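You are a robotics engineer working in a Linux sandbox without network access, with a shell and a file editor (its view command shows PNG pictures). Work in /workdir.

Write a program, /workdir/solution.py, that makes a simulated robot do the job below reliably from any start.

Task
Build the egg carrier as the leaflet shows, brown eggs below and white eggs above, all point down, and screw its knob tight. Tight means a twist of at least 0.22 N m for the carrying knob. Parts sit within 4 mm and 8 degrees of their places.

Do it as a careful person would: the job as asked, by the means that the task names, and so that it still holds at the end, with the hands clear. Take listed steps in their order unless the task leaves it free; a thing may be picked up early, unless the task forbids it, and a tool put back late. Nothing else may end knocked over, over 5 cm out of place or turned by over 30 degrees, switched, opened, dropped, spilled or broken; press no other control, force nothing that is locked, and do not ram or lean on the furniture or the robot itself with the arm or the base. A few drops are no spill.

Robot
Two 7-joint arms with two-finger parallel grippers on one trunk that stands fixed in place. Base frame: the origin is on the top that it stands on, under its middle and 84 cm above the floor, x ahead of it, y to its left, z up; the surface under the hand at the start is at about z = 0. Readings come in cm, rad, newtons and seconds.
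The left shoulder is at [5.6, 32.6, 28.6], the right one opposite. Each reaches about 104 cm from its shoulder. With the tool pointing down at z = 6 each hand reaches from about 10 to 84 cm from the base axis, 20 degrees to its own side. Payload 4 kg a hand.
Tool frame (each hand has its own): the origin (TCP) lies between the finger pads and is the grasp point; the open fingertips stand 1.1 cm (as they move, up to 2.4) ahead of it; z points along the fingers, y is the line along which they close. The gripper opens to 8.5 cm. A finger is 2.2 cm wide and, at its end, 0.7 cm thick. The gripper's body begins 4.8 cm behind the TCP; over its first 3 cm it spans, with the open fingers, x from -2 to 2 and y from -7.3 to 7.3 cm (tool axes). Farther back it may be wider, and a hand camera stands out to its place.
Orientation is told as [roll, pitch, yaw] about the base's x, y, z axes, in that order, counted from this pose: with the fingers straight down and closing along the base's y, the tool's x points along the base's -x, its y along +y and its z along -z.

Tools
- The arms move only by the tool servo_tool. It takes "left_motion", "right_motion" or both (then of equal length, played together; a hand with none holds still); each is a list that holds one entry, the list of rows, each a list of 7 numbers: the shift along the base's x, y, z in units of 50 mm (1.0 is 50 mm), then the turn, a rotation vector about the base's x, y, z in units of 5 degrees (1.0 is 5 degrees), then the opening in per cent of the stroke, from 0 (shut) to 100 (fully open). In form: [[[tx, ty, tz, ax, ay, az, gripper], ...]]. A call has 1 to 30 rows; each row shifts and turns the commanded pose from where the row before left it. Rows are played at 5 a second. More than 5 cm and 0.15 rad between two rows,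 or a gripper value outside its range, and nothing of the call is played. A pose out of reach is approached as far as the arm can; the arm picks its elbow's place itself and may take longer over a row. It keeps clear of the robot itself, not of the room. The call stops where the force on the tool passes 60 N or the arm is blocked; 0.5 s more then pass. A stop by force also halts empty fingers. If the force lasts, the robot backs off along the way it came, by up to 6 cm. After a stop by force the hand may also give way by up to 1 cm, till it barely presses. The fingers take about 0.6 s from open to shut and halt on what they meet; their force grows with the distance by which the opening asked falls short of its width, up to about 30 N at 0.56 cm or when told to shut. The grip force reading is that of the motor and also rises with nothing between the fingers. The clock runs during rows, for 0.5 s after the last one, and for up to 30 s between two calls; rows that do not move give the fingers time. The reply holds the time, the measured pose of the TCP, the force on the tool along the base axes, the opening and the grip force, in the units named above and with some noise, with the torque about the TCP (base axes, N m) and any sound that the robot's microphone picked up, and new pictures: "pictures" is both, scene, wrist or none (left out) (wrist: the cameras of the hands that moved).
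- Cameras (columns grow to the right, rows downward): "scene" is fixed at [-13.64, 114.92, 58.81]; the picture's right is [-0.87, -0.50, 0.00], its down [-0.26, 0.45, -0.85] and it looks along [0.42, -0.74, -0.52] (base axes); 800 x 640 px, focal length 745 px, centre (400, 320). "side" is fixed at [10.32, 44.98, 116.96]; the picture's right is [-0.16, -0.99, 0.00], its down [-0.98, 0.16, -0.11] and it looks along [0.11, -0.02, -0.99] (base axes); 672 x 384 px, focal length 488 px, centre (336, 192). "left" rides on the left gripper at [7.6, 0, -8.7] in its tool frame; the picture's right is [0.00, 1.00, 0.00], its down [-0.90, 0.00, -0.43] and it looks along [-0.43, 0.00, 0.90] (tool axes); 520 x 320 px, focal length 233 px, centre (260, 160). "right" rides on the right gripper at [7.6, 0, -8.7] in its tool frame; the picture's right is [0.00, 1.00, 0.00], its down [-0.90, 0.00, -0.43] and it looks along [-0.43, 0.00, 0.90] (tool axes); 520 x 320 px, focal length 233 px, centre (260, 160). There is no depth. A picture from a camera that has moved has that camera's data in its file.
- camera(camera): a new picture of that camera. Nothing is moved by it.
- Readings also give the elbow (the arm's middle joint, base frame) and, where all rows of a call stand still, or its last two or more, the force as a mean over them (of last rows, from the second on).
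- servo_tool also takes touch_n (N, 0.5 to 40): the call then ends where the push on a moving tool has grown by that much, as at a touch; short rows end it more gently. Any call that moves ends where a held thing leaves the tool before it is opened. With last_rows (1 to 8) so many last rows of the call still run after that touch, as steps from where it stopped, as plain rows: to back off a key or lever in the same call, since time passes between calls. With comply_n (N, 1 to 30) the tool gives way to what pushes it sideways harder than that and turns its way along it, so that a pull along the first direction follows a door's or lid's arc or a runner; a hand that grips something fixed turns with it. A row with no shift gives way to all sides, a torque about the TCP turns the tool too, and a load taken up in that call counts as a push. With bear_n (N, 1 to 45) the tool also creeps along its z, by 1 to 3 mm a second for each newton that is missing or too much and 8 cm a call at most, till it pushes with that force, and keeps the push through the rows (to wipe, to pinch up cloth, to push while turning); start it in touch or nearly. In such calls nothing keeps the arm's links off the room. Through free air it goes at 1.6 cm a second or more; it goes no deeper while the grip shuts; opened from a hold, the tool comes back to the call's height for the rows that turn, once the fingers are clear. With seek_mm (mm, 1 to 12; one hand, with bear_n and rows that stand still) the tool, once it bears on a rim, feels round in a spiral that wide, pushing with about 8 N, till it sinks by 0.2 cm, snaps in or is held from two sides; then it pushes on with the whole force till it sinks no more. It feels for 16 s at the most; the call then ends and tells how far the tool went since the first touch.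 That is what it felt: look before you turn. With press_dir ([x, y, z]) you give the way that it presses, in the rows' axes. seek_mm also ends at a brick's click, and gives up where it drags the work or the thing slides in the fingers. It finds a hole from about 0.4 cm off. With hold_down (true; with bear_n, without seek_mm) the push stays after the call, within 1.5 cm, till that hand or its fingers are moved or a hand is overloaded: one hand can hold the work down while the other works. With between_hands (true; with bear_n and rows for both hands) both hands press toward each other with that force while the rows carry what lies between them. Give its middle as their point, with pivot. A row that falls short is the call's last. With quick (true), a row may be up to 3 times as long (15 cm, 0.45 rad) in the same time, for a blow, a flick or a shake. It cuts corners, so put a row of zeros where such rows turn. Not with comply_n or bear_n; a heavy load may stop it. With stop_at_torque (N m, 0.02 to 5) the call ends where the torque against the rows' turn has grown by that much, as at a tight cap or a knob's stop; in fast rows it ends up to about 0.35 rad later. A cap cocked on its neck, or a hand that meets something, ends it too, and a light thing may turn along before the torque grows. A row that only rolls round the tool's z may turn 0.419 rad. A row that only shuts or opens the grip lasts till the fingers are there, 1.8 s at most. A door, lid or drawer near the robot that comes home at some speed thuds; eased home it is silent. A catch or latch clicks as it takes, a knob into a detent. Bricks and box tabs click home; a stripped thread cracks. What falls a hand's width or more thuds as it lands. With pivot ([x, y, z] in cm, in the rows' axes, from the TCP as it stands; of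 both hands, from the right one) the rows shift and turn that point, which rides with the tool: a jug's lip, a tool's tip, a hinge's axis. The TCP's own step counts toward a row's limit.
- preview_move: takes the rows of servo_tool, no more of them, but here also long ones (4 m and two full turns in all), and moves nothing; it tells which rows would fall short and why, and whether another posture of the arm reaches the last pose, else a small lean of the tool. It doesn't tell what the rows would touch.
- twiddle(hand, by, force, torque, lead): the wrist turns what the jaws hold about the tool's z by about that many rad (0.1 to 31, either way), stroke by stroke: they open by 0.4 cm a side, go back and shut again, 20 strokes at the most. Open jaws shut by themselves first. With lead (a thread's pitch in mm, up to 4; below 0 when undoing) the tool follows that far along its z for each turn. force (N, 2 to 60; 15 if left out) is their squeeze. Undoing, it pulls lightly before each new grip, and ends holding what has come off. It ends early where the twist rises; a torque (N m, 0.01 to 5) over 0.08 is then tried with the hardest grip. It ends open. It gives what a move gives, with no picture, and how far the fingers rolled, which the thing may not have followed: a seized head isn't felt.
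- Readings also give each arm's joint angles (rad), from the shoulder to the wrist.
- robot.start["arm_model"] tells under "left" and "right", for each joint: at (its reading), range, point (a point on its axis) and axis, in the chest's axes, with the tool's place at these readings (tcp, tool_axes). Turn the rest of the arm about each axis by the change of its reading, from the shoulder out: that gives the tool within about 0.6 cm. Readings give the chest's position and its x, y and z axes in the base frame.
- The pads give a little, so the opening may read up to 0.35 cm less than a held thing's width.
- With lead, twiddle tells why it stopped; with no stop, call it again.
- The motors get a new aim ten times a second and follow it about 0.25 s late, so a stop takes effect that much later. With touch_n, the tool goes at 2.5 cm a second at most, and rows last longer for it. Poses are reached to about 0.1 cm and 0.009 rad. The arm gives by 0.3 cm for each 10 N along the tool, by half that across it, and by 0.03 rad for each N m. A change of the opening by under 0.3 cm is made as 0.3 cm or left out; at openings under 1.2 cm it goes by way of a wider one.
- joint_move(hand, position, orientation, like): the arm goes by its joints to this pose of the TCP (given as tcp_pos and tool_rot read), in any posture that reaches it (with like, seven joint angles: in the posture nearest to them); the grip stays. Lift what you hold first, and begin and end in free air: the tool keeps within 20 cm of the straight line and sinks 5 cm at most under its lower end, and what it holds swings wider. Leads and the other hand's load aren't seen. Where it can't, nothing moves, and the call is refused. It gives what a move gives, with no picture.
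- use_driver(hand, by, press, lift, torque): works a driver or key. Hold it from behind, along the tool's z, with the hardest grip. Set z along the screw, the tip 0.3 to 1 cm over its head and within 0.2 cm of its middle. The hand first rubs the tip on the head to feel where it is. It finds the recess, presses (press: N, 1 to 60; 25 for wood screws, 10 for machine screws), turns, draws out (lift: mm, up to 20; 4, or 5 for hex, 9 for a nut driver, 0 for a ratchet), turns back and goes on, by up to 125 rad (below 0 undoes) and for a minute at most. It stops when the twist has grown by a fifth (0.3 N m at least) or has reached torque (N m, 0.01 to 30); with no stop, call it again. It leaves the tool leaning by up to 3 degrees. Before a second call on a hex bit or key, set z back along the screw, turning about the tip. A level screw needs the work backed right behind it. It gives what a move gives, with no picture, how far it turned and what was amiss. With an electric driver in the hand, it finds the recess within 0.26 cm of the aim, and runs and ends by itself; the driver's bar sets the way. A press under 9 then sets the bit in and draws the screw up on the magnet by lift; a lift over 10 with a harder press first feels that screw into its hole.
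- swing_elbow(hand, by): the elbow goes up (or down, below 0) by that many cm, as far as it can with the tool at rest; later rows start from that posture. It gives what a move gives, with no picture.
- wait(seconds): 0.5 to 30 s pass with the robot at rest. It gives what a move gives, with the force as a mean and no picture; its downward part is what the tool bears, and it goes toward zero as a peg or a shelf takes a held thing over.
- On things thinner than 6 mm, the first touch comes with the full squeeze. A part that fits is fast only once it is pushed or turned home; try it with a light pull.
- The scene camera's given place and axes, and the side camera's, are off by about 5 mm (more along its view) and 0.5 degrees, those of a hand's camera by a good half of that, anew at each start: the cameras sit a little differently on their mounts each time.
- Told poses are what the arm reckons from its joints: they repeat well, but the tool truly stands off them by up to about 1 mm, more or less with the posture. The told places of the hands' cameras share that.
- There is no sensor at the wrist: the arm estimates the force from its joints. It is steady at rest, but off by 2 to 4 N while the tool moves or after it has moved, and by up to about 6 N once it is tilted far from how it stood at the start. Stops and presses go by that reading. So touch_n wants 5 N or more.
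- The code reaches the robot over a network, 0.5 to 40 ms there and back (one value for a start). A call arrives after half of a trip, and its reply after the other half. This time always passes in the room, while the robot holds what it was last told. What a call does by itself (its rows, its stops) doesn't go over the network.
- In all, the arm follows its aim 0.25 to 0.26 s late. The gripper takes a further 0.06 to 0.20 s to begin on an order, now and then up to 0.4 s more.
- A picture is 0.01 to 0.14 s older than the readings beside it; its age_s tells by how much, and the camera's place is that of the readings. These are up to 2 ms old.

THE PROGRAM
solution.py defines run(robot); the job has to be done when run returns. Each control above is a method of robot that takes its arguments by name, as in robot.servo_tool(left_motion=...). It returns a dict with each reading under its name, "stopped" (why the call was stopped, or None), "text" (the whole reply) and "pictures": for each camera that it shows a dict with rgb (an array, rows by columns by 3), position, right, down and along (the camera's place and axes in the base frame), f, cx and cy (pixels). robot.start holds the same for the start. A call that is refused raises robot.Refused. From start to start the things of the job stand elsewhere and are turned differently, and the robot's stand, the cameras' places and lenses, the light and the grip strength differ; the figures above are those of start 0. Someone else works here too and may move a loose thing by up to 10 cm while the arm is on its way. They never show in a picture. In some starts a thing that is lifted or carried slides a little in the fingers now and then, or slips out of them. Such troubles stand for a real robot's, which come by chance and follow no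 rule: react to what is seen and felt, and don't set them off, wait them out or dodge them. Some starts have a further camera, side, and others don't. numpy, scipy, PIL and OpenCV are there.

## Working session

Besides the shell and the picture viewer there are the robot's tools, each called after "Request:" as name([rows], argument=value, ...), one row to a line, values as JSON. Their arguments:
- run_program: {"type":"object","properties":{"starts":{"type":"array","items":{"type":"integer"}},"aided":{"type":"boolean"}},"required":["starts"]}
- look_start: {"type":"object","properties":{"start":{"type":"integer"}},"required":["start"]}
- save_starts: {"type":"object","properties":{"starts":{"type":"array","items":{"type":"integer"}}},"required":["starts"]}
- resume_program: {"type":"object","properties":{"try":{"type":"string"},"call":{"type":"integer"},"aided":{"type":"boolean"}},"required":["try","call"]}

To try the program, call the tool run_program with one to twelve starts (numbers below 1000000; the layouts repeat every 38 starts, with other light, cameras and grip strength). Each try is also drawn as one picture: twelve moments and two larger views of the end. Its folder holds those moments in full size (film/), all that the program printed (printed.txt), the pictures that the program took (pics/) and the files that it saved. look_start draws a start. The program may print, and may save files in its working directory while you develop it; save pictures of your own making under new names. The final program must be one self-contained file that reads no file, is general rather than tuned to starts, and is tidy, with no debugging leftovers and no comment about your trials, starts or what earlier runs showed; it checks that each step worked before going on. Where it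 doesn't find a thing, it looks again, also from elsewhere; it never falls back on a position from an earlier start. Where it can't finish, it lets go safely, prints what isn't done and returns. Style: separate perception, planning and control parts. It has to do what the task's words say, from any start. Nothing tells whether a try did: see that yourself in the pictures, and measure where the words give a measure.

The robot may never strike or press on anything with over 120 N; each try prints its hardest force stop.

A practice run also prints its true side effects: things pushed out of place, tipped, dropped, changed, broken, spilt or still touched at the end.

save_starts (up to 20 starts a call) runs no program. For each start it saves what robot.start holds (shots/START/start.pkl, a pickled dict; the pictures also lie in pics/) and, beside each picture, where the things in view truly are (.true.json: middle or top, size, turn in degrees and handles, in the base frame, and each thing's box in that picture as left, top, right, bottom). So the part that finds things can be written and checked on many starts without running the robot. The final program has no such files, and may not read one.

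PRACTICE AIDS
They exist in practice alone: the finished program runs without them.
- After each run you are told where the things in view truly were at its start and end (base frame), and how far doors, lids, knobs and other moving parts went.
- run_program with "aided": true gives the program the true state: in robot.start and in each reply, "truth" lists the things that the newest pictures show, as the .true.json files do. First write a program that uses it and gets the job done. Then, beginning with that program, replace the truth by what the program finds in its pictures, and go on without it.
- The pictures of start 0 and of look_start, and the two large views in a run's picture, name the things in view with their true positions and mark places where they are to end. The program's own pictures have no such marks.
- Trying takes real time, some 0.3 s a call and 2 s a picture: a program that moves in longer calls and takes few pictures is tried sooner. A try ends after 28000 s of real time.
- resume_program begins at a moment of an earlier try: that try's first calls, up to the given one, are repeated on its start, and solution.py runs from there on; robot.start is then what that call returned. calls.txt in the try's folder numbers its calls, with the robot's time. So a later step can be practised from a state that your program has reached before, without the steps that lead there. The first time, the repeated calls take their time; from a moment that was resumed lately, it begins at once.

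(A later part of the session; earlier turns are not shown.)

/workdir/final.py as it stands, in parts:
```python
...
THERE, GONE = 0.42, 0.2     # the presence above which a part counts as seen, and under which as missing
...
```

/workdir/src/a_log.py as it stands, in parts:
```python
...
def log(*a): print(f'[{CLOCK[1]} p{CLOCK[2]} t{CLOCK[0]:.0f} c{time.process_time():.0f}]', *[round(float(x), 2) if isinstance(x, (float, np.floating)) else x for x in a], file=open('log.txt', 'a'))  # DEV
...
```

Request:
run_program(starts=[114,115,116,121,123,124,126,128,131,134,143,146], aided=true)

```text
start 114: the program ran to its end; ended at 1187 s after 491 calls; force stops 1, the hardest at 65 N; side effects: none; picture: runs/021_start114/film.png
truly, at the start (base frame, cm): short spacer middle [15.6, 43.9, 1.0], turned -92.0 degrees; egg plate middle [38.5, 16.5, 2.5], turned -90.0 degrees; brown egg middle [24.0, 76.8, 4.6], turned -90.0 degrees; brown egg middle [9.3, 72.6, 2.3], turned 95.0 degrees; brown egg middle [24.0, 64.8, 4.6], turned -90.0 degrees; brown egg middle [30.0, 76.8, 4.6], turned -90.0 degrees; brown egg middle [30.0, 70.8, 4.6], turned -90.0 degrees; brown egg middle [30.0, 64.8, 4.6], turned -90.0 degrees; long spacer middle [36.3, 58.5, 3.5], turned -176.0 degrees; egg plate middle [26.5, -6.7, 2.5], turned 63.0 degrees; white egg middle [36.0, 76.8, 4.6], turned -90.0 degrees; white egg middle [46.4, 51.1, 4.2], turned -175.0 degrees; white egg middle [36.0, 64.8, 4.6], turned -90.0 degrees; white egg middle [42.0, 76.8, 4.6], turned -90.0 degrees; white egg middle [42.0, 70.8, 4.6], turned -90.0 degrees; white egg middle [37.8, 50.8, 4.2], turned -20.0 degrees
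truly, at the end (base frame, cm): short spacer middle [26.9, 51.5, 3.6], turned -147.0 degrees; egg plate middle [27.0, 51.5, 5.7], turned -30.0 degrees; brown egg middle [22.4, 54.2, 6.0], turned 26.0 degrees; brown egg middle [31.6, 48.8, 6.0], turned -109.0 degrees; brown egg middle [22.4, 48.9, 6.0], turned -117.0 degrees; brown egg middle [27.0, 46.2, 6.1], turned 63.0 degrees; brown egg middle [27.1, 56.8, 6.0], turned -80.0 degrees; brown egg middle [31.7, 54.1, 6.1], turned -134.0 degrees; long spacer middle [27.0, 51.5, 8.9], turned 158.0 degrees; egg plate middle [27.0, 51.5, 12.1], turned 89.0 degrees; white egg middle [22.5, 54.3, 12.4], turned 115.0 degrees; white egg middle [31.7, 54.1, 12.5], turned 146.0 degrees; white egg middle [27.1, 56.8, 12.5], turned -111.0 degrees; white egg middle [31.6, 48.7, 12.4], turned -43.0 degrees; white egg middle [26.9, 46.2, 12.4], turned -12.0 degrees; white egg middle [22.4, 49.0, 12.4], turned 63.0 degrees

start 115: the program ran to its end; ended at 1212 s after 534 calls; force stops 0; side effects: none; picture: runs/021_start115/film.png
truly, at the start (base frame, cm): short spacer middle [38.2, 13.1, 2.4], turned -137.0 degrees; egg plate middle [38.5, -3.5, 2.5], turned -90.0 degrees; brown egg middle [24.0, 56.8, 4.6], turned -90.0 degrees; brown egg middle [24.0, 50.8, 4.6], turned -90.0 degrees; brown egg middle [36.3, 19.5, 4.2], turned 48.0 degrees; brown egg middle [30.0, 56.8, 4.6], turned -90.0 degrees; brown egg middle [30.0, 50.8, 4.6], turned -90.0 degrees; brown egg middle [30.0, 44.8, 4.6], turned -90.0 degrees; long spacer middle [30.7, 17.4, 3.5], turned 91.0 degrees; egg plate middle [17.3, 2.1, 2.4], turned -52.0 degrees; white egg middle [36.0, 56.8, 4.6], turned -90.0 degrees; white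 egg middle [36.0, 50.8, 4.6], turned -90.0 degrees; white egg middle [36.0, 44.8, 4.6], turned -90.0 degrees; white egg middle [42.0, 56.8, 4.6], turned -90.0 degrees; white egg middle [54.5, 49.1, 2.1], turned 156.0 degrees; white egg middle [42.0, 44.8, 4.6], turned -90.0 degrees
truly, at the end (base frame, cm): short spacer middle [27.0, 31.5, 3.6], turned -63.0 degrees; egg plate middle [27.1, 31.5, 12.1], turned -30.0 degrees; brown egg middle [22.5, 28.7, 6.1], turned 72.0 degrees; brown egg middle [27.2, 26.2, 6.0], turned -167.0 degrees; brown egg middle [22.4, 34.0, 6.0], turned -153.0 degrees; brown egg middle [31.6, 34.2, 6.1], turned -127.0 degrees; brown egg middle [26.9, 36.8, 6.0], turned 170.0 degrees; brown egg middle [31.7, 28.9, 6.0], turned 95.0 degrees; long spacer middle [27.0, 31.4, 15.3], turned 136.0 degrees; egg plate middle [27.1, 31.5, 5.7], turned -149.0 degrees; white egg middle [31.7, 34.1, 12.4], turned -161.0 degrees; white egg middle [22.4, 28.8, 12.4], turned 106.0 degrees; white egg middle [22.5, 34.1, 12.4], turned -131.0 degrees; white egg middle [27.1, 36.8, 12.5], turned 178.0 degrees; white egg middle [27.0, 26.2, 12.5], turned 164.0 degrees; white egg middle [31.6, 28.8, 12.4], turned 26.0 degrees

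start 116: the program ran to its end; ended at 532 s after 208 calls; force stops 0; side effects: none; picture: runs/021_start116/film.png
truly, at the start (base frame, cm): short spacer middle [41.4, -11.1, 2.4], turned -47.0 degrees; egg plate middle [27.5, -3.6, 2.5], turned -145.0 degrees; brown egg middle [24.0, 46.8, 4.6], turned -90.0 degrees; brown egg middle [24.0, 40.8, 4.6], turned -90.0 degrees; brown egg middle [24.0, 34.8, 4.6], turned -90.0 degrees; brown egg middle [30.0, 46.8, 4.6], turned -90.0 degrees; brown egg middle [30.0, 40.8, 4.6], turned -90.0 degrees; brown egg middle [30.0, 34.8, 4.6], turned -90.0 degrees; long spacer middle [38.0, -21.8, 3.5], turned -103.0 degrees; egg plate middle [28.3, -37.5, 2.4], turned 98.0 degrees; white egg middle [36.0, 46.8, 4.6], turned -90.0 degrees; white egg middle [36.0, 40.8, 4.6], turned -90.0 degrees; white egg middle [36.0, 34.8, 4.6], turned -90.0 degrees; white egg middle [42.0, 46.8, 4.6], turned -90.0 degrees; white egg middle [59.3, 43.0, 2.3], turned 127.0 degrees; white egg middle [42.0, 34.8, 4.6], turned -90.0 degrees
truly, at the end (base frame, cm): short spacer middle [27.1, 21.5, 3.6], turned 36.0 degrees; egg plate middle [31.7, 7.1, 2.5], turned 109.0 degrees; brown egg middle [24.0, 46.8, 4.6], turned -90.0 degrees; brown egg middle [24.0, 40.8, 4.6], turned -90.0 degrees; brown egg middle [24.0, 34.8, 4.6], turned -90.0 degrees; brown egg middle [30.0, 46.8, 4.6], turned -90.0 degrees; brown egg middle [30.0, 40.8, 4.6], turned -90.0 degrees; brown egg middle [30.0, 34.8, 4.6], turned -90.0 degrees; long spacer middle [38.0, -21.8, 3.5], turned -103.0 degrees; egg plate middle [28.3, -37.5, 2.4], turned 98.0 degrees; white egg middle [36.0, 46.8, 4.6], turned -90.0 degrees; white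 egg middle [36.0, 40.8, 4.6], turned -90.0 degrees; white egg middle [36.0, 34.8, 4.6], turned -90.0 degrees; white egg middle [42.0, 46.8, 4.6], turned -90.0 degrees; white egg middle [59.3, 43.0, 2.3], turned 127.0 degrees; white egg middle [42.0, 34.8, 4.6], turned -90.0 degrees
Not finished: a plate couldn't be put in its place.  Still to be put in: plate, brown egg, brown egg, brown egg, brown egg, brown egg, brown egg, long spacer, plate, white egg, white egg, white egg, white egg, white egg, white egg, long spacer, lid, knob.

start 121: the program ran to its end; ended at 1286 s after 532 calls; force stops 0; side effects: none; picture: runs/021_start121/film.png
truly, at the start (base frame, cm): short spacer middle [19.1, 24.3, 2.4], turned -29.0 degrees; egg plate middle [38.5, 16.5, 2.5], turned -90.0 degrees; brown egg middle [24.0, 76.8, 4.6], turned -90.0 degrees; brown egg middle [24.0, 70.8, 4.6], turned -90.0 degrees; brown egg middle [24.0, 64.8, 4.6], turned -90.0 degrees; brown egg middle [30.0, 76.8, 4.6], turned -90.0 degrees; brown egg middle [30.0, 70.8, 4.6], turned -90.0 degrees; brown egg middle [12.4, 72.1, 2.2], turned 104.0 degrees; long spacer middle [20.1, 11.6, 3.5], turned -24.0 degrees; egg plate middle [27.2, -6.6, 2.5], turned -86.0 degrees; white egg middle [36.0, 76.8, 4.6], turned -90.0 degrees; white egg middle [36.0, 70.8, 4.6], turned -90.0 degrees; white egg middle [36.0, 64.8, 4.6], turned -90.0 degrees; white egg middle [42.0, 76.8, 4.6], turned -90.0 degrees; white egg middle [42.0, 70.8, 4.6], turned -90.0 degrees; white egg middle [53.6, 67.5, 2.3], turned 118.0 degrees
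truly, at the end (base frame, cm): short spacer middle [27.0, 51.5, 3.6], turned -159.0 degrees; egg plate middle [27.1, 51.5, 5.7], turned 149.0 degrees; brown egg middle [27.0, 46.2, 6.0], turned 78.0 degrees; brown egg middle [27.2, 56.8, 6.0], turned -98.0 degrees; brown egg middle [22.4, 48.9, 6.0], turned -72.0 degrees; brown egg middle [22.5, 54.2, 6.0], turned -154.0 degrees; brown egg middle [31.7, 54.1, 6.0], turned 131.0 degrees; brown egg middle [31.6, 48.8, 6.1], turned 134.0 degrees; long spacer middle [27.0, 51.6, 15.3], turned 79.0 degrees; egg plate middle [27.0, 51.5, 12.1], turned -31.0 degrees; white egg middle [27.0, 46.2, 12.4], turned 56.0 degrees; white egg middle [31.7, 54.1, 12.4], turned 153.0 degrees; white egg middle [22.4, 48.9, 12.5], turned 99.0 degrees; white egg middle [22.5, 54.2, 12.4], turned 139.0 degrees; white egg middle [27.1, 56.8, 12.4], turned -147.0 degrees; white egg middle [31.6, 48.8, 12.4], turned 93.0 degrees

start 123: the program ran to its end; ended at 1244 s after 560 calls; force stops 0; side effects: none; picture: runs/021_start123/film.png
truly, at the start (base frame, cm): short spacer middle [15.9, 56.8, 1.0], turned 94.0 degrees; egg plate middle [40.6, 13.3, 2.5], turned 10.0 degrees; brown egg middle [24.0, 76.8, 4.6], turned -90.0 degrees; brown egg middle [24.0, 70.8, 4.6], turned -90.0 degrees; brown egg middle [18.3, 40.3, 4.2], turned -148.0 degrees; brown egg middle [30.0, 76.8, 4.6], turned -90.0 degrees; brown egg middle [30.0, 70.8, 4.6], turned -90.0 degrees; brown egg middle [30.0, 64.8, 4.6], turned -90.0 degrees; long spacer middle [29.2, 38.6, 3.5], turned -157.0 degrees; egg plate middle [19.1, -2.0, 2.5], turned -80.0 degrees; white egg middle [36.0, 76.8, 4.6], turned -90.0 degrees; white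 egg middle [36.0, 70.8, 4.6], turned -90.0 degrees; white egg middle [36.0, 64.8, 4.6], turned -90.0 degrees; white egg middle [42.0, 76.8, 4.6], turned -90.0 degrees; white egg middle [42.0, 70.8, 4.6], turned -90.0 degrees; white egg middle [42.0, 64.8, 4.6], turned -90.0 degrees
truly, at the end (base frame, cm): short spacer middle [27.1, 51.5, 3.6], turned 36.0 degrees; egg plate middle [27.0, 51.5, 5.7], turned 30.0 degrees; brown egg middle [22.4, 54.2, 6.0], turned 161.0 degrees; brown egg middle [27.0, 46.2, 6.0], turned 123.0 degrees; brown egg middle [22.4, 48.8, 6.0], turned -117.0 degrees; brown egg middle [31.6, 48.8, 6.0], turned 26.0 degrees; brown egg middle [27.1, 56.8, 6.1], turned -86.0 degrees; brown egg middle [31.7, 54.1, 6.0], turned 131.0 degrees; long spacer middle [27.1, 51.5, 8.9], turned 17.0 degrees; egg plate middle [27.1, 51.5, 12.1], turned -31.0 degrees; white egg middle [27.2, 56.8, 12.4], turned -123.0 degrees; white egg middle [22.5, 54.3, 12.5], turned -138.0 degrees; white egg middle [22.4, 48.9, 12.4], turned 175.0 degrees; white egg middle [27.0, 46.2, 12.4], turned 9.0 degrees; white egg middle [31.6, 48.8, 12.4], turned 2.0 degrees; white egg middle [31.7, 54.1, 12.5], turned -170.0 degrees

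start 124: the program ran to its end; ended at 1711 s after 729 calls; force stops 0; side effects: none; picture: runs/021_start124/film.png
truly, at the start (base frame, cm): short spacer middle [15.9, 16.7, 1.0], turned -93.0 degrees; egg plate middle [38.5, -3.5, 2.5], turned -90.0 degrees; brown egg middle [24.0, 56.8, 4.6], turned -90.0 degrees; brown egg middle [24.0, 50.8, 4.6], turned -90.0 degrees; brown egg middle [24.0, 44.8, 4.6], turned -90.0 degrees; brown egg middle [30.0, 56.8, 4.6], turned -90.0 degrees; brown egg middle [30.0, 50.8, 4.6], turned -90.0 degrees; brown egg middle [28.3, 18.5, 4.2], turned 72.0 degrees; long spacer middle [50.0, 20.2, 2.3], turned -173.0 degrees; egg plate middle [26.8, -24.2, 2.5], turned 88.0 degrees; white egg middle [36.0, 56.8, 4.6], turned -90.0 degrees; white egg middle [36.0, 50.8, 4.6], turned -90.0 degrees; white egg middle [36.0, 44.8, 4.6], turned -90.0 degrees; white egg middle [42.0, 56.8, 4.6], turned -90.0 degrees; white egg middle [42.0, 50.8, 4.6], turned -90.0 degrees; white egg middle [42.0, 44.8, 4.6], turned -90.0 degrees
truly, at the end (base frame, cm): short spacer middle [27.0, 31.5, 3.6], turned 170.0 degrees; egg plate middle [27.0, 31.5, 5.7], turned 92.0 degrees; brown egg middle [22.5, 28.7, 6.0], turned 88.0 degrees; brown egg middle [26.9, 36.8, 6.0], turned -77.0 degrees; brown egg middle [31.7, 29.0, 6.0], turned 137.0 degrees; brown egg middle [31.5, 34.3, 6.1], turned -126.0 degrees; brown egg middle [27.1, 26.2, 6.0], turned 103.0 degrees; brown egg middle [22.4, 34.0, 6.0], turned -151.0 degrees; long spacer middle [27.0, 31.5, 15.3], turned -100.0 degrees; egg plate middle [27.0, 31.5, 12.1], turned -91.0 degrees; white egg middle [31.7, 34.0, 12.4], turned -136.0 degrees; white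 egg middle [22.5, 34.2, 12.4], turned -132.0 degrees; white egg middle [26.9, 26.1, 12.4], turned 144.0 degrees; white egg middle [27.2, 36.8, 12.5], turned -179.0 degrees; white egg middle [22.4, 28.9, 12.4], turned 84.0 degrees; white egg middle [31.6, 28.7, 12.4], turned 25.0 degrees

start 126: the program ran to its end; ended at 1328 s after 576 calls; force stops 0; side effects: none; picture: runs/021_start126/film.png
truly, at the start (base frame, cm): short spacer middle [37.2, 21.6, 2.4], turned 50.0 degrees; egg plate middle [24.5, 14.8, 2.5], turned -6.0 degrees; brown egg middle [24.0, 66.8, 4.6], turned -90.0 degrees; brown egg middle [24.0, 60.8, 4.6], turned -90.0 degrees; brown egg middle [29.9, 29.5, 4.2], turned 22.0 degrees; brown egg middle [30.0, 66.8, 4.6], turned -90.0 degrees; brown egg middle [30.0, 60.8, 4.6], turned -90.0 degrees; brown egg middle [30.0, 54.8, 4.6], turned -90.0 degrees; long spacer middle [45.8, 10.1, 3.5], turned 71.0 degrees; egg plate middle [18.5, -9.7, 2.5], turned -62.0 degrees; white egg middle [36.0, 66.8, 4.6], turned -90.0 degrees; white egg middle [36.0, 60.8, 4.6], turned -90.0 degrees; white egg middle [36.0, 54.8, 4.6], turned -90.0 degrees; white egg middle [53.0, 51.7, 2.1], turned -84.0 degrees; white egg middle [42.0, 60.8, 4.6], turned -90.0 degrees; white egg middle [42.0, 54.8, 4.6], turned -90.0 degrees
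truly, at the end (base frame, cm): short spacer middle [27.1, 41.6, 3.6], turned 61.0 degrees; egg plate middle [27.0, 41.5, 5.7], turned -150.0 degrees; brown egg middle [22.4, 44.1, 6.0], turned 25.0 degrees; brown egg middle [27.1, 36.1, 6.0], turned 121.0 degrees; brown egg middle [22.5, 38.8, 6.1], turned 52.0 degrees; brown egg middle [31.6, 38.9, 6.1], turned 40.0 degrees; brown egg middle [27.0, 46.8, 6.0], turned -123.0 degrees; brown egg middle [31.6, 44.1, 6.0], turned -138.0 degrees; long spacer middle [27.0, 41.5, 8.9], turned 67.0 degrees; egg plate middle [27.1, 41.5, 12.1], turned -30.0 degrees; white egg middle [22.5, 44.2, 12.4], turned 116.0 degrees; white egg middle [27.1, 46.8, 12.4], turned 165.0 degrees; white egg middle [22.5, 38.9, 12.4], turned 154.0 degrees; white egg middle [31.7, 38.9, 12.5], turned -12.0 degrees; white egg middle [27.1, 36.2, 12.4], turned -11.0 degrees; white egg middle [31.7, 44.2, 12.4], turned -162.0 degrees

start 128: the program ran to its end; ended at 991 s after 459 calls; force stops 0; side effects: none; picture: runs/021_start128/film.png
truly, at the start (base frame, cm): short spacer middle [47.1, 1.5, 2.4], turned 65.0 degrees; egg plate middle [17.3, 10.1, 2.4], turned 36.0 degrees; brown egg middle [24.0, 56.8, 4.6], turned -90.0 degrees; brown egg middle [24.0, 50.8, 4.6], turned -90.0 degrees; brown egg middle [24.0, 44.8, 4.6], turned -90.0 degrees; brown egg middle [30.0, 56.8, 4.6], turned -90.0 degrees; brown egg middle [30.0, 50.8, 4.6], turned -90.0 degrees; brown egg middle [30.0, 44.8, 4.6], turned -90.0 degrees; long spacer middle [43.1, 0.5, 3.5], turned 159.0 degrees; egg plate middle [19.4, -19.8, 2.5], turned 97.0 degrees; white egg middle [36.0, 56.8, 4.6], turned -90.0 degrees; white egg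 middle [36.0, 50.8, 4.6], turned -90.0 degrees; white egg middle [36.0, 44.8, 4.6], turned -90.0 degrees; white egg middle [42.0, 56.8, 4.6], turned -90.0 degrees; white egg middle [42.0, 50.8, 4.6], turned -90.0 degrees; white egg middle [42.0, 44.8, 4.6], turned -90.0 degrees
truly, at the end (base frame, cm): short spacer middle [27.0, 31.6, 3.6], turned 154.0 degrees; egg plate middle [27.0, 31.5, 5.7], turned -31.0 degrees; brown egg middle [22.4, 28.9, 6.1], turned 74.0 degrees; brown egg middle [26.9, 26.2, 6.1], turned 68.0 degrees; brown egg middle [22.5, 34.2, 6.0], turned -132.0 degrees; brown egg middle [31.7, 34.1, 6.0], turned -119.0 degrees; brown egg middle [27.2, 36.8, 6.0], turned -105.0 degrees; brown egg middle [31.6, 28.7, 6.0], turned 73.0 degrees; long spacer middle [27.0, 31.6, 8.9], turned -51.0 degrees; egg plate middle [27.1, 31.5, 12.1], turned -28.0 degrees; white egg middle [35.7, 56.5, 4.6], turned -90.0 degrees; white egg middle [35.7, 50.5, 4.6], turned -90.0 degrees; white egg middle [22.4, 34.1, 12.4], turned -129.0 degrees; white egg middle [41.7, 56.5, 4.6], turned -90.0 degrees; white egg middle [41.7, 50.5, 4.6], turned -90.0 degrees; white egg middle [31.7, 29.0, 12.5], turned 19.0 degrees
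Not finished: a white egg couldn't be put in its place.  Still to be put in: white egg, white egg, white egg, white egg, long spacer, lid, knob.

start 131: the program ran to its end; ended at 1219 s after 519 calls; force stops 0; side effects: none; picture: runs/021_start131/film.png
truly, at the start (base frame, cm): short spacer middle [30.9, 21.5, 2.4], turned -15.0 degrees; egg plate middle [38.5, -3.5, 2.5], turned -90.0 degrees; brown egg middle [24.0, 56.8, 4.6], turned -90.0 degrees; brown egg middle [24.0, 50.8, 4.6], turned -90.0 degrees; brown egg middle [24.0, 44.8, 4.6], turned -90.0 degrees; brown egg middle [30.0, 56.8, 4.6], turned -90.0 degrees; brown egg middle [3.6, 44.1, 2.1], turned -101.0 degrees; brown egg middle [30.0, 44.8, 4.6], turned -90.0 degrees; long spacer middle [37.0, 16.9, 3.5], turned 10.0 degrees; egg plate middle [17.7, -12.3, 2.5], turned 149.0 degrees; white egg middle [36.0, 56.8, 4.6], turned -90.0 degrees; white egg middle [36.0, 50.8, 4.6], turned -90.0 degrees; white egg middle [36.0, 44.8, 4.6], turned -90.0 degrees; white egg middle [42.0, 56.8, 4.6], turned -90.0 degrees; white egg middle [42.0, 50.8, 4.6], turned -90.0 degrees; white egg middle [42.0, 44.8, 4.6], turned -90.0 degrees
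truly, at the end (base frame, cm): short spacer middle [27.0, 31.6, 3.6], turned -10.0 degrees; egg plate middle [27.0, 31.5, 5.7], turned -27.0 degrees; brown egg middle [22.5, 28.7, 6.1], turned 122.0 degrees; brown egg middle [26.7, 36.8, 6.0], turned -121.0 degrees; brown egg middle [22.3, 34.0, 6.0], turned -129.0 degrees; brown egg middle [27.2, 26.2, 6.0], turned 81.0 degrees; brown egg middle [31.4, 34.4, 6.0], turned -158.0 degrees; brown egg middle [31.7, 29.1, 6.0], turned 74.0 degrees; long spacer middle [27.0, 31.5, 15.3], turned 55.0 degrees; egg plate middle [27.0, 31.5, 12.1], turned 30.0 degrees; white egg middle [27.0, 36.8, 12.5], turned 135.0 degrees; white egg middle [22.4, 28.9, 12.5], turned 94.0 degrees; white egg middle [22.4, 34.2, 12.5], turned -126.0 degrees; white egg middle [27.0, 26.2, 12.5], turned -1.0 degrees; white egg middle [31.6, 34.2, 12.5], turned -168.0 degrees; white egg middle [31.6, 28.9, 12.4], turned 26.0 degrees

start 134: the program ran to its end; ended at 1210 s after 505 calls; force stops 0; side effects: none; picture: runs/021_start134/film.png
truly, at the start (base frame, cm): short spacer middle [33.6, 19.2, 2.4], turned -59.0 degrees; egg plate middle [22.4, 21.3, 2.5], turned -90.0 degrees; brown egg middle [8.5, 47.7, 2.1], turned -147.0 degrees; brown egg middle [24.0, 70.8, 4.6], turned -90.0 degrees; brown egg middle [24.0, 64.8, 4.6], turned -90.0 degrees; brown egg middle [30.0, 76.8, 4.6], turned -90.0 degrees; brown egg middle [30.0, 70.8, 4.6], turned -90.0 degrees; brown egg middle [30.0, 64.8, 4.6], turned -90.0 degrees; long spacer middle [44.3, 26.5, 3.5], turned -30.0 degrees; egg plate middle [21.3, 2.4, 2.5], turned -96.0 degrees; white egg middle [36.0, 76.8, 4.6], turned -90.0 degrees; white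 egg middle [55.0, 67.4, 2.3], turned -83.0 degrees; white egg middle [36.0, 64.8, 4.6], turned -90.0 degrees; white egg middle [42.0, 76.8, 4.6], turned -90.0 degrees; white egg middle [42.0, 70.8, 4.6], turned -90.0 degrees; white egg middle [42.0, 64.8, 4.6], turned -90.0 degrees
truly, at the end (base frame, cm): short spacer middle [27.0, 51.5, 3.6], turned 174.0 degrees; egg plate middle [27.0, 51.5, 5.7], turned 150.0 degrees; brown egg middle [31.6, 48.8, 6.0], turned -132.0 degrees; brown egg middle [27.1, 56.7, 6.0], turned -80.0 degrees; brown egg middle [22.4, 48.8, 6.0], turned -71.0 degrees; brown egg middle [22.5, 54.1, 6.0], turned -177.0 degrees; brown egg middle [27.0, 46.2, 6.0], turned 101.0 degrees; brown egg middle [31.6, 54.1, 6.1], turned -130.0 degrees; long spacer middle [27.0, 51.6, 8.9], turned -64.0 degrees; egg plate middle [27.0, 51.5, 12.1], turned 90.0 degrees; white egg middle [27.0, 46.2, 12.4], turned 57.0 degrees; white egg middle [31.6, 48.9, 12.5], turned 58.0 degrees; white egg middle [22.5, 48.9, 12.4], turned 131.0 degrees; white egg middle [22.4, 54.2, 12.4], turned 140.0 degrees; white egg middle [27.1, 56.8, 12.4], turned -146.0 degrees; white egg middle [31.6, 54.2, 12.5], turned -170.0 degrees

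start 143: the program ran to its end; ended at 864 s after 354 calls; force stops 0; side effects: carrier egg00 broken; carrier egg05 broken; picture: runs/021_start143/film.png
truly, at the start (base frame, cm): short spacer middle [46.5, 16.0, 2.4], turned -120.0 degrees; egg plate middle [20.7, 2.3, 2.5], turned 109.0 degrees; brown egg middle [12.6, 28.8, 2.1], turned 76.0 degrees; brown egg middle [24.0, 50.8, 4.6], turned -90.0 degrees; brown egg middle [24.0, 44.8, 4.6], turned -90.0 degrees; brown egg middle [30.0, 56.8, 4.6], turned -90.0 degrees; brown egg middle [30.0, 50.8, 4.6], turned -90.0 degrees; brown egg middle [29.3, 17.8, 4.2], turned 79.0 degrees; long spacer middle [38.4, -2.2, 3.5], turned 52.0 degrees; egg plate middle [24.9, -22.3, 2.5], turned -27.0 degrees; white egg middle [36.0, 56.8, 4.6], turned -90.0 degrees; white egg middle [57.1, 54.3, 2.3], turned 170.0 degrees; white egg middle [36.0, 44.8, 4.6], turned -90.0 degrees; white egg middle [42.0, 56.8, 4.6], turned -90.0 degrees; white egg middle [42.0, 50.8, 4.6], turned -90.0 degrees; white egg middle [42.0, 44.8, 4.6], turned -90.0 degrees
truly, at the end (base frame, cm): short spacer middle [26.9, 31.5, 3.6], turned 112.0 degrees; egg plate middle [27.0, 31.5, 5.7], turned 91.0 degrees; brown egg middle [1043.9, 882.7, -6085.3], turned 123.0 degrees; brown egg middle [26.9, 36.8, 6.0], turned -121.0 degrees; brown egg middle [22.4, 34.1, 6.0], turned -129.0 degrees; brown egg middle [27.1, 26.2, 6.0], turned 15.0 degrees; brown egg middle [31.7, 28.9, 6.0], turned 96.0 degrees; brown egg middle [1544.5, 884.9, -6081.2], turned 68.0 degrees; long spacer middle [38.4, -2.2, 3.5], turned 51.0 degrees; egg plate middle [24.9, -22.3, 2.5], turned -27.0 degrees; white egg middle [36.0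, 56.8, 4.6], turned -90.0 degrees; white egg middle [57.1, 54.3, 2.3], turned 170.0 degrees; white egg middle [36.0, 44.8, 4.6], turned -90.0 degrees; white egg middle [42.0, 56.8, 4.6], turned -90.0 degrees; white egg middle [42.0, 50.8, 4.6], turned -90.0 degrees; white egg middle [42.0, 44.8, 4.6], turned -90.0 degrees
Not finished: a brown egg wasn't found.  Still to be put in: brown egg, brown egg, long spacer, plate, white egg, white egg, white egg, white egg, white egg, white egg, long spacer, lid, knob.

start 146: the program ran to its end; ended at 1133 s after 484 calls; force stops 0; side effects: none; picture: runs/021_start146/film.png
truly, at the start (base frame, cm): short spacer middle [45.3, 19.2, 2.4], turned 88.0 degrees; egg plate middle [26.3, 12.7, 2.5], turned 5.0 degrees; brown egg middle [24.0, 66.8, 4.6], turned -90.0 degrees; brown egg middle [25.4, 29.1, 4.2], turned -43.0 degrees; brown egg middle [24.0, 54.8, 4.6], turned -90.0 degrees; brown egg middle [30.0, 66.8, 4.6], turned -90.0 degrees; brown egg middle [30.0, 60.8, 4.6], turned -90.0 degrees; brown egg middle [30.0, 54.8, 4.6], turned -90.0 degrees; long spacer middle [14.7, 26.1, 1.0], turned -80.0 degrees; egg plate middle [25.6, -17.7, 2.4], turned 10.0 degrees; white egg middle [36.0, 66.8, 4.6], turned -90.0 degrees; white egg middle [36.0, 60.8, 4.6], turned -90.0 degrees; white egg middle [36.0, 54.8, 4.6], turned -90.0 degrees; white egg middle [42.0, 66.8, 4.6], turned -90.0 degrees; white egg middle [40.7, 28.8, 4.2], turned 114.0 degrees; white egg middle [42.0, 54.8, 4.6], turned -90.0 degrees
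truly, at the end (base frame, cm): short spacer middle [27.0, 41.5, 3.6], turned -2.0 degrees; egg plate middle [27.0, 41.5, 5.7], turned 30.0 degrees; brown egg middle [22.4, 44.1, 6.0], turned 26.0 degrees; brown egg middle [22.4, 38.8, 6.0], turned -139.0 degrees; brown egg middle [27.1, 46.8, 6.0], turned -79.0 degrees; brown egg middle [31.6, 38.8, 6.0], turned 26.0 degrees; brown egg middle [27.0, 36.2, 6.0], turned 101.0 degrees; brown egg middle [31.6, 44.1, 6.0], turned -139.0 degrees; long spacer middle [27.0, 41.5, 15.3], turned -140.0 degrees; egg plate middle [27.1, 41.5, 12.1], turned 30.0 degrees; white egg middle [22.5, 44.2, 12.4], turned 116.0 degrees; white egg middle [27.1, 46.8, 12.4], turned 168.0 degrees; white egg middle [31.7, 44.1, 12.5], turned -126.0 degrees; white egg middle [31.6, 38.8, 12.5], turned -30.0 degrees; white egg middle [22.5, 38.9, 12.4], turned 176.0 degrees; white egg middle [27.0, 36.2, 12.4], turned 34.0 degrees
```

```bash
cd /workdir; cat > odd.sh <<'E'
#!/bin/bash
# odd.sh RUNPREFIX: unusual log lines
for d in runs/$1*; do echo "## $d $(tail -1 $d/log.txt | cut -c1-24)"; grep -E '!!|LOST|SLIPPED|MISSED|GONE|no way|no grasp|aside|way closed|refused|doubt|found|missing \[.+\]' $d/log.txt | cut -c1-${2:-150} | head -${3:-12}; done
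E
chmod +x odd.sh; ./odd.sh 021 130 9
```

```text
## runs/021_start114 [490 p124 t1184 c126]   
[62 p18 t185 c48]   no way 4 [ 0.34  0.07  0.44  1.71  0.58  1.68 -0.76] [0.97 0.75 0.   1.77 0.6  1.26 0.48]
## runs/021_start115 [528 p131 t1209 c114]   
[161 p41 t334 c50]     refused 2 [-1.34  0.45  0.06  2.11 -0.55  0.97 -0.56] [-1.57 -0.94 -1.3   2.12 -0.53  1.5   1.49]
[290 p73 t572 c72]     refused 2 [-1.29  0.52 -0.92  2.2   0.19  0.39  0.85] [-1.48 -0.23 -1.46  2.23 -0.37  0.85 -0.67]
[385 p96 t764 c90]     refused 2 [-1.44  1.2  -1.42  2.08 -1.53 -0.62  2.69] [-2.44 -0.19 -0.21  2.43 -0.68  0.81  1.57]
[385 p96 t764 c90]     refused 1 [-1.44  1.2  -1.42  2.08 -1.53 -0.62  2.69] [-1.94  0.51 -0.81  2.25 -1.11  0.09  2.13]
[388 p96 t772 c90]     refused 2 [-2.47 -0.19 -0.23  2.43 -0.69  0.81  1.58] [-0.09  0.06 -0.96  2.17 -0.81  0.55  0.37]
## runs/021_start116 [205 p71 t524 c77] found
[60 p17 t172 c41]   SLIPPED [27.29 19.72 26.93] 0.0 stopped (left hand): the held thing left the tool; the commanded pose is now t
[60 p17 t172 c41]   LOST [27.29 19.72 26.93]
[72 p23 t198 c43] found 13.0 [] missing ['plate']
[79 p26 t220 c46] found 22.0 ['plate [31.88  7.16  4.29] lean 0.3 yaw 48.9 (err [0.18 0.06 1.79] true 180 yaw 49.0)'] missing []
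[85 p28 t235 c47]   MISSED 0.0
[85 p28 t235 c47]   LOST [31.89  7.14  4.32]
[93 p31 t258 c49] found 13.0 ['plate [31.87  7.18  4.32] lean 0.1 yaw 49.0 (err [0.17 0.08 1.82] true 180 yaw 49.0)'] missing []
[99 p33 t267 c51]   MISSED 0.0
[99 p33 t267 c51]   LOST [31.89  7.12  4.31]
## runs/021_start121 [528 p136 t1283 c128]   
[33 p12 t124 c35]   MISSED 0.0
[33 p12 t124 c35]   LOST [19.16 24.25  2.4 ]
[43 p15 t148 c37] found 13.0 ['short spacer [20.79 19.05  2.4 ] lean 0.0 (err [ 0.09 -0.05  0.  ] true 0)'] missing []
[61 p19 t189 c41]   !!TEXT the left tool went since the first touch: [-0.16, 0.08, -7.83]
[69 p21 t206 c42]     refused 2 [-0.3  -0.18  0.27  1.74 -0.27  1.57 -0.61] [ 0.4  -0.62  0.25  1.54 -1.35  1.81 -0.42]
[81 p23 t230 c43]     refused 2 [ 0.7  -0.09  0.26  2.03  0.02  1.43 -0.57] [ 0.77 -1.07  1.37  2.05  0.3   1.17 -1.89]
[263 p71 t581 c77]   !!TEXT the left tool went since the first touch: [0.45, -0.42, -1.89]
[454 p118 t968 c117]     refused 2 [-1.62 -1.09 -1.51  2.11 -0.92  1.71  0.56] [-1.85  0.3  -1.53  2.36 -0.56  1.43 -0.5 ]
## runs/021_start123 [557 p146 t1241 c117]   
[53 p16 t150 c35]   !!TEXT the left tool went since the first touch: [-0.07, 0.06, -7.01]
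[163 p43 t324 c47]   SLIPPED [24.23 76.68 13.22] 3.89 stopped in row 5 (left hand): the held thing left the tool; the commanded po
[163 p43 t324 c47]   LOST [24.23 76.68 13.22]
[171 p46 t337 c48] found 13.0 ['brown egg [24.05 76.73  4.66] lean 0.1 (err [ 0.05 -0.07  0.06] true 6)'] missing []
[260 p69 t506 c63]     refused 2 [-2.22 -0.97 -1.32  2.27 -0.43  1.45  0.68] [-2.37  0.44 -1.14  2.09 -0.4   1.13 -1.08]
[261 p69 t510 c63]     refused 1 [-2.27 -0.24 -1.24  2.18 -0.39  1.28 -0.24] [-2.37  0.44 -1.14  2.09 -0.4   1.13 -1.08]
[274 p72 t534 c63]   !!TEXT the left tool went since the first touch: [0.36, -0.21, -6.64]
[289 p76 t557 c65]   SLIPPED [19.63 -1.83 10.25] 0.0 stopped in row 4 (left hand): the held thing left the tool; the commanded pos
[289 p76 t557 c65]   LOST [19.63 -1.83 10.25]
## runs/021_start124 [727 p195 t1708 c204]   
[28 p10 t80 c33] doubt short spacer [15.73 16.7   1.  ] lean 90.0 (err [-0.17  0.    0.  ] true 90) 0.46
[50 p18 t173 c60]   no way None [-0.25  1.41 -1.78  2.24  0.84  1.41  1.15] [ 1.13  0.59  0.    1.91  0.5   1.02 -2.53]
[52 p18 t187 c63]     refused 2 [-1.14  0.6  -1.63  2.37  0.81  0.05  0.19] [ 0.34  0.54 -1.02  1.94  0.85  1.1  -1.17]
[84 p25 t286 c82]   !!TEXT the left tool went since the first touch: [-0.06, -0.14, -7.67]
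[378 p101 t828 c136]   !!TEXT the left tool went since the first touch: [0.04, 0.18, -1.22]
[417 p110 t902 c142]   SLIPPED [35.69 45.33 13.32] 3.81 stopped in row 5 (left hand): the held thing left the tool; the commanded 
[417 p110 t902 c142]   LOST [35.69 45.33 13.32]
[427 p113 t925 c144] found 13.0 ['white egg [35.68 44.58  4.75] lean 24.4 (err [-0.02 -0.02  0.05] true 18)'] missing []
[435 p115 t942 c146]   MISSED 5.2
## runs/021_start126 [570 p150 t1326 c131]   
[58 p17 t151 c38]   SLIPPED [24.59 15.24 12.95] 0.0 stopped (left hand): the held thing left the tool; the commanded pose is now t
[58 p17 t151 c38]   LOST [24.59 15.24 12.95]
[64 p20 t164 c39] found 13.0 ['plate [24.17 15.6   2.49] lean 0.0 yaw 2.3 (err [ 0.07  0.   -0.01] true 0 yaw 2.0)'] missing []
[111 p31 t248 c46]   SLIPPED [29.78 54.91 13.55] 3.89 stopped in row 5 (left hand): the held thing left the tool; the commanded po
[111 p31 t248 c46]   LOST [29.78 54.91 13.55]
[119 p34 t268 c47] found 13.0 ['brown egg [29.99 54.82  4.69] lean 0.1 (err [-0.01  0.02  0.09] true 4)'] missing []
[158 p44 t329 c52]   SLIPPED [23.79 61.1  13.47] 3.76 stopped in row 5 (left hand): the held thing left the tool; the commanded po
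[158 p44 t329 c52]   LOST [23.79 61.1  13.47]
[166 p47 t352 c53] found 13.0 ['brown egg [23.94 60.8   4.65] lean 0.0 (err [0.04 0.   0.05] true 6)'] missing []
## runs/021_start128 [455 p133 t988 c98] foun
[149 p40 t312 c46]     refused 2 [ 1.22 -1.45  1.42  1.97  0.74  1.6  -1.67] [ 1.08  0.14 -0.09  2.32  0.47  1.15  0.17]
[243 p65 t504 c62]     refused 2 [-1.58 -1.09 -1.45  2.15 -1.58  1.3   1.37] [-1.54 -1.05 -0.67  2.02 -0.26  1.62 -0.45]
[265 p70 t549 c65]     refused 2 [-1.55 -0.98 -2.    1.79 -1.55  1.5   2.3 ] [-1.32 -0.48 -1.59  1.97 -0.94  1.94  0.42]
[305 p78 t619 c69]   GONE white egg [36.06 50.86  4.59] lean 0.1 (err [ 0.36  0.26 -0.01] true 0) 0.19
[305 p78 t619 c69]   LOST [42.1  44.84  4.59]
[313 p81 t646 c71] found 13.0 ['white egg [35.78 50.65  4.48] lean 0.1 (err [ 0.08  0.05 -0.12] true 0)'] missing []
[337 p86 t696 c74]   GONE white egg [36.05 56.89  4.57] lean 0.1 (err [ 0.35  0.39 -0.03] true 0) 0.19
[337 p86 t696 c74]   GONE white egg [42.06 56.91  4.57] lean 0.1 (err [ 0.36  0.41 -0.03] true 0) 0.14
[337 p86 t696 c74]   LOST [35.78 50.65  4.48]
## runs/021_start131 [513 p128 t1216 c121]   
[33 p12 t117 c39]   MISSED 3.27
[33 p12 t117 c39]   LOST [30.8 21.3  2.4]
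[41 p15 t140 c41] found 13.0 ['short spacer [25.84 19.1   2.39] lean 0.0 (err [-0.06 -0.1  -0.01] true 0)'] missing []
[58 p19 t175 c44]   !!TEXT the left tool went since the first touch: [-0.15, 0.12, -1.42]
[182 p51 t404 c68]     refused 2 [ 1.29 -0.88 -1.73  2.26 -0.55  1.52 -2.39] [ 1.05 -0.   -0.68  1.93 -0.06  1.48 -2.54]
[370 p94 t777 c96]   !!PRESS hardest press of base, trunk or arm so far: 63 N
[370 p94 t777 c96]   !!TEXT the left forearm leant on something, up to 66 N
[370 p94 t777 c96]   no way 2 [-0.99  0.47 -1.15  2.16  0.83  1.18  0.17] [-1.58  0.38 -1.36  2.16 -0.02  0.95 -1.43]
[371 p94 t778 c97]   !!TEXT the left forearm leant on something, up to 16 N
## runs/021_start134 [501 p127 t1206 c119]   
[33 p12 t120 c34]   MISSED 3.23
[33 p12 t120 c34]   LOST [33.64 19.3   2.4 ]
[42 p15 t145 c35] found 13.0 ['short spacer [32.42 10.69  2.38] lean 0.0 (err [ 0.02  0.09 -0.02] true 0)'] missing []
[65 p20 t187 c39]   !!TEXT the left tool went since the first touch: [0.09, -0.05, -0.54]
[155 p41 t334 c50]   !!PRESS hardest press of base, trunk or arm so far: 32 N
[155 p41 t334 c50]   !!TEXT the left wrist leant on something, up to 50 N
[155 p41 t334 c50]   no way 4 [-1.16  0.42 -0.68  1.94  0.4   1.12 -0.71] [-1.35  0.43 -1.19  2.26  0.61  0.93  0.27]
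[230 p61 t498 c62]   !!TEXT the left tool went since the first touch: [-0.16, -0.37, -6.95]
[362 p93 t755 c89]     refused 2 [-2.05 -0.21 -0.13  1.1   0.18  1.19 -0.59] [ 0.35 -0.36 -0.65  1.68  0.86  1.9   1.07]
## runs/021_start143 [348 p109 t860 c124] fou
[44 p13 t139 c36]   !!TEXT the left tool went since the first touch: [0.08, -0.2, -7.72]
[78 p22 t197 c41]   !!TEXT heard: crash
[78 p22 t197 c41]   SLIPPED [29.34 17.18 13.08] 3.88 stopped in row 5 (left hand): the held thing left the tool; the commanded pos
[78 p22 t197 c41]   LOST [29.34 17.18 13.08]
[86 p25 t218 c42] found 13.0 [] missing ['brown egg']
[93 p28 t241 c45] found 22.0 [] missing ['brown egg']
[112 p36 t288 c53] doubt brown egg [26.43 17.51  3.48] lean 71.0 0.32
[119 p39 t306 c54] found None [] missing ['brown egg']
[137 p47 t355 c63] found None [] missing ['brown egg']
## runs/021_start146 [473 p118 t1129 c101]   
[34 p12 t112 c39]     refused 2 [ 1.01  0.68  0.01  2.3  -1.66 -0.91  0.21] [-0.68  0.16 -0.77  2.38  2.1  -0.36 -0.14]
[35 p12 t119 c39]     refused 1 [ 0.17  0.41 -0.37  2.34  0.23 -0.64  0.03] [-0.68  0.16 -0.77  2.38  2.1  -0.36 -0.14]
[82 p22 t206 c43]     refused 2 [-1.21  1.12 -1.56  2.33  0.42  1.1   1.37] [-1.84 -1.19 -1.53  2.26 -0.45  1.14 -1.42]
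[82 p22 t206 c43]     refused 1 [-1.21  1.12 -1.56  2.33  0.42  1.1   1.37] [-1.52 -0.03 -1.54  2.3  -0.01  1.12 -0.02]
[83 p22 t209 c43]     refused 0 [-1.37  0.54 -1.55  2.31  0.2   1.11  0.69] [-1.52 -0.03 -1.54  2.3  -0.01  1.12 -0.02]
[85 p22 t220 c43]     refused 1 [-1.4   0.11 -1.55  2.29  0.1   1.12 -0.24] [-1.84 -1.19 -1.53  2.26 -0.45  1.14 -1.42]
[85 p22 t220 c43]     refused 0 [-1.4   0.11 -1.55  2.29  0.1   1.12 -0.24] [-1.62 -0.54 -1.54  2.28 -0.18  1.13 -0.83]
[87 p22 t233 c44]     refused 0 [-0.49  0.25 -1.05  2.28  0.37  1.2  -1.89] [-1.84 -1.19 -1.53  2.26 -0.45  1.14 -1.42]
[87 p22 t233 c44]   no way 3 [-0.49  0.25 -1.05  2.28  0.37  1.2  -1.89] [-1.84 -1.19 -1.53  2.26 -0.45  1.14 -1.42]
```

```bash
cd /workdir; grep -h -E "gripped|SLIPPED|TEXT heard" runs/021_start*/log.txt | grep -B2 SLIPPED | cut -c1-120 | grep -v '^--'; echo; grep -B12 -A3 "heard" runs/021_start143/log.txt | tail -17 | cut -c1-220
```

```text
[37 p12 t133 c39]   gripped 1.96 tool lean 44.81 q [1.62 1.01 0.53 1.61 0.57 0.67 1.09]
[57 p17 t167 c40]   gripped 2.07 tool lean 45.26 q [1.51 0.94 0.01 1.66 0.71 1.15 0.51]
[60 p17 t172 c41]   SLIPPED [27.29 19.72 26.93] 0.0 stopped (left hand): the held thing left the tool; the commanded pos
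[141 p38 t291 c45]   gripped 4.24 tool lean 7.68 q [-1.87  1.03 -1.17  1.82  0.94  1.07 -1.75]
[162 p43 t322 c47]   gripped 4.28 tool lean 15.01 q [-1.63  0.98 -1.05  1.81  1.24  1.18  0.83]
[163 p43 t324 c47]   SLIPPED [24.23 76.68 13.22] 3.89 stopped in row 5 (left hand): the held thing left the tool; the co
[257 p69 t500 c62]   gripped 1.99 tool lean 44.98 q [-2.29 -1.58 -1.57  1.87 -0.79  1.6   1.56]
[288 p76 t556 c65]   gripped 2.11 tool lean 37.7 q [-1.8  -1.1  -2.04  1.97 -1.26  1.65 -0.02]
[289 p76 t557 c65]   SLIPPED [19.63 -1.83 10.25] 0.0 stopped in row 4 (left hand): the held thing left the tool; the com
[391 p105 t853 c138]   gripped 2.21 tool lean 37.7 q [ 1.35  0.79  0.27  1.97  0.78 -0.37  2.42]
[416 p110 t900 c142]   gripped 4.24 tool lean 37.59 q [-0.94  0.73 -0.06  2.04 -0.63  0.9   2.72]
[417 p110 t902 c142]   SLIPPED [35.69 45.33 13.32] 3.81 stopped in row 5 (left hand): the held thing left the tool; the 
[635 p172 t1356 c188]   gripped 2.0 tool lean 37.59 q [ 0.8   0.78 -0.05  2.02 -1.42  0.59 -0.57]
[657 p177 t1395 c191]   gripped 2.11 tool lean 37.41 q [ 1.3   1.04  1.06  2.08 -0.39  0.59 -1.45]
[658 p177 t1396 c191]   SLIPPED [42.28 28.44  9.9 ] 0.0 stopped in row 4 (left hand): the held thing left the tool; the 
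[34 p12 t105 c34]   gripped 1.91 tool lean 44.98 q [-0.99  1.11 -0.94  2.22  0.19  0.36 -1.45]
[56 p17 t147 c37]   gripped 2.12 tool lean 44.92 q [ 0.94  0.94 -0.55  1.97  0.8   1.29 -0.14]
[58 p17 t151 c38]   SLIPPED [24.59 15.24 12.95] 0.0 stopped (left hand): the held thing left the tool; the commanded pos
[92 p27 t219 c44]   gripped 4.24 tool lean 52.6 q [ 1.29  0.96  0.59  2.11  0.19  0.87 -2.5 ]
[110 p31 t246 c46]   gripped 4.28 tool lean 15.13 q [-0.41  0.63  0.81  2.24 -1.    0.85 -0.37]
[111 p31 t248 c46]   SLIPPED [29.78 54.91 13.55] 3.89 stopped in row 5 (left hand): the held thing left the tool; the co
[141 p40 t306 c50]   gripped 4.28 tool lean 15.18 q [-1.11  0.58 -0.04  2.06 -0.41  0.62 -0.93]
[157 p44 t328 c52]   gripped 4.24 tool lean 22.46 q [-1.2   0.66  0.02  1.94 -0.3   0.9  -0.38]
[158 p44 t329 c52]   SLIPPED [23.79 61.1  13.47] 3.76 stopped in row 5 (left hand): the held thing left the tool; the co
[445 p119 t902 c101]   gripped 4.2 tool lean 62.28 q [ 2.18 -1.83  1.71  1.96  0.81  1.13  1.35]
[474 p127 t970 c111]   gripped 1.99 tool lean 30.2 q [ 1.2   0.77  0.67  2.15 -1.83  0.72  2.23]
[475 p127 t971 c111]   SLIPPED [37.16 -6.34 11.09] 0.0 stopped in row 5 (left hand): the held thing left the tool; the c
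[77 p22 t195 c41]   gripped 4.28 tool lean 37.47 q [ 0.87  0.78 -0.01  1.88  0.3   1.1   0.21]
[78 p22 t197 c41]   !!TEXT heard: crash
[78 p22 t197 c41]   SLIPPED [29.34 17.18 13.08] 3.88 stopped in row 5 (left hand): the held thing left the tool; the com
[193 p61 t452 c69]   gripped 4.24 tool lean 45.09 q [-1.02  0.85  0.62  2.19 -1.2   1.28 -0.01]
[227 p68 t531 c79]   gripped 4.16 tool lean 46.31 q [-0.25  1.66 -1.48  2.29  0.89  1.62  1.26]
[234 p68 t557 c85]   SLIPPED [28.98 -2.59 12.99] 4.0 None

--
[229 p68 t539 c82]   no way 4 [ 0.25  1.38 -1.86  2.16  0.31  1.47  1.24] [ 1.35  0.91  0.    1.37  0.49  1.56 -2.55]
[234 p68 t557 c85]   SLIPPED [28.98 -2.59 12.99] 4.0 None
[234 p68 t557 c85]   LOST [28.98 -2.59 12.99]
[240 p71 t573 c86] found 13.0 [] missing ['brown egg']
[241 p71 t578 c87]   !!TEXT the left forearm leant on something, up to 41 N
[241 p71 t578 c87]     arm [27.71 13.62 22.36] [-1.3  -4.75 -6.82] F [-1.1, -1.1, -1.8] T [ 0.52  0.11 -0.14] w 4.0 | stopped (left hand): the arm was blocked; the commanded pose is now the measured one 
[241 p71 t578 c87]   no way 1 [ 1.18  0.5   0.67  1.72 -0.19  1.54  0.28] [ 1.19 -0.3   0.98  2.19 -0.31  1.03 -1.64]
[242 p71 t580 c87]   !!TEXT the left forearm leant on something, up to 9 N
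[242 p71 t580 c87]     refused 2 [ 1.23  0.42  0.61  1.8  -0.22  1.45 -0.01] [ 1.6  -0.57  1.07  2.19  0.05  0.96 -2.13]
[249 p74 t602 c88] found 22.0 [] missing ['brown egg']
[271 p82 t654 c95] found None [] missing ['brown egg']
[281 p86 t691 c100]     refused 2 [ 1.54 -0.84  0.21  2.35 -0.76  0.75 -0.51] [ 2.05 -1.16 -0.22  2.36 -1.31  1.18 -0.35]
[284 p86 t700 c100]   !!TEXT heard: crash
[284 p86 t700 c100]     arm [-34.71  -3.28  39.96] [7.7  7.89 7.8 ] F [-0.2, 0.0, -0.4] T [0.01 0.   0.22] w 3.8 | stopped (left hand): the held thing left the tool; the commanded pose is now the measured one 
[284 p86 t700 c100]   no way 4 [ 2.72  0.03  0.23  1.9   0.41  0.36 -0.34] [ 2.58  1.18  1.39  1.19 -0.36  1.45  1.66]
[295 p90 t723 c105] found None [] missing ['brown egg']
```

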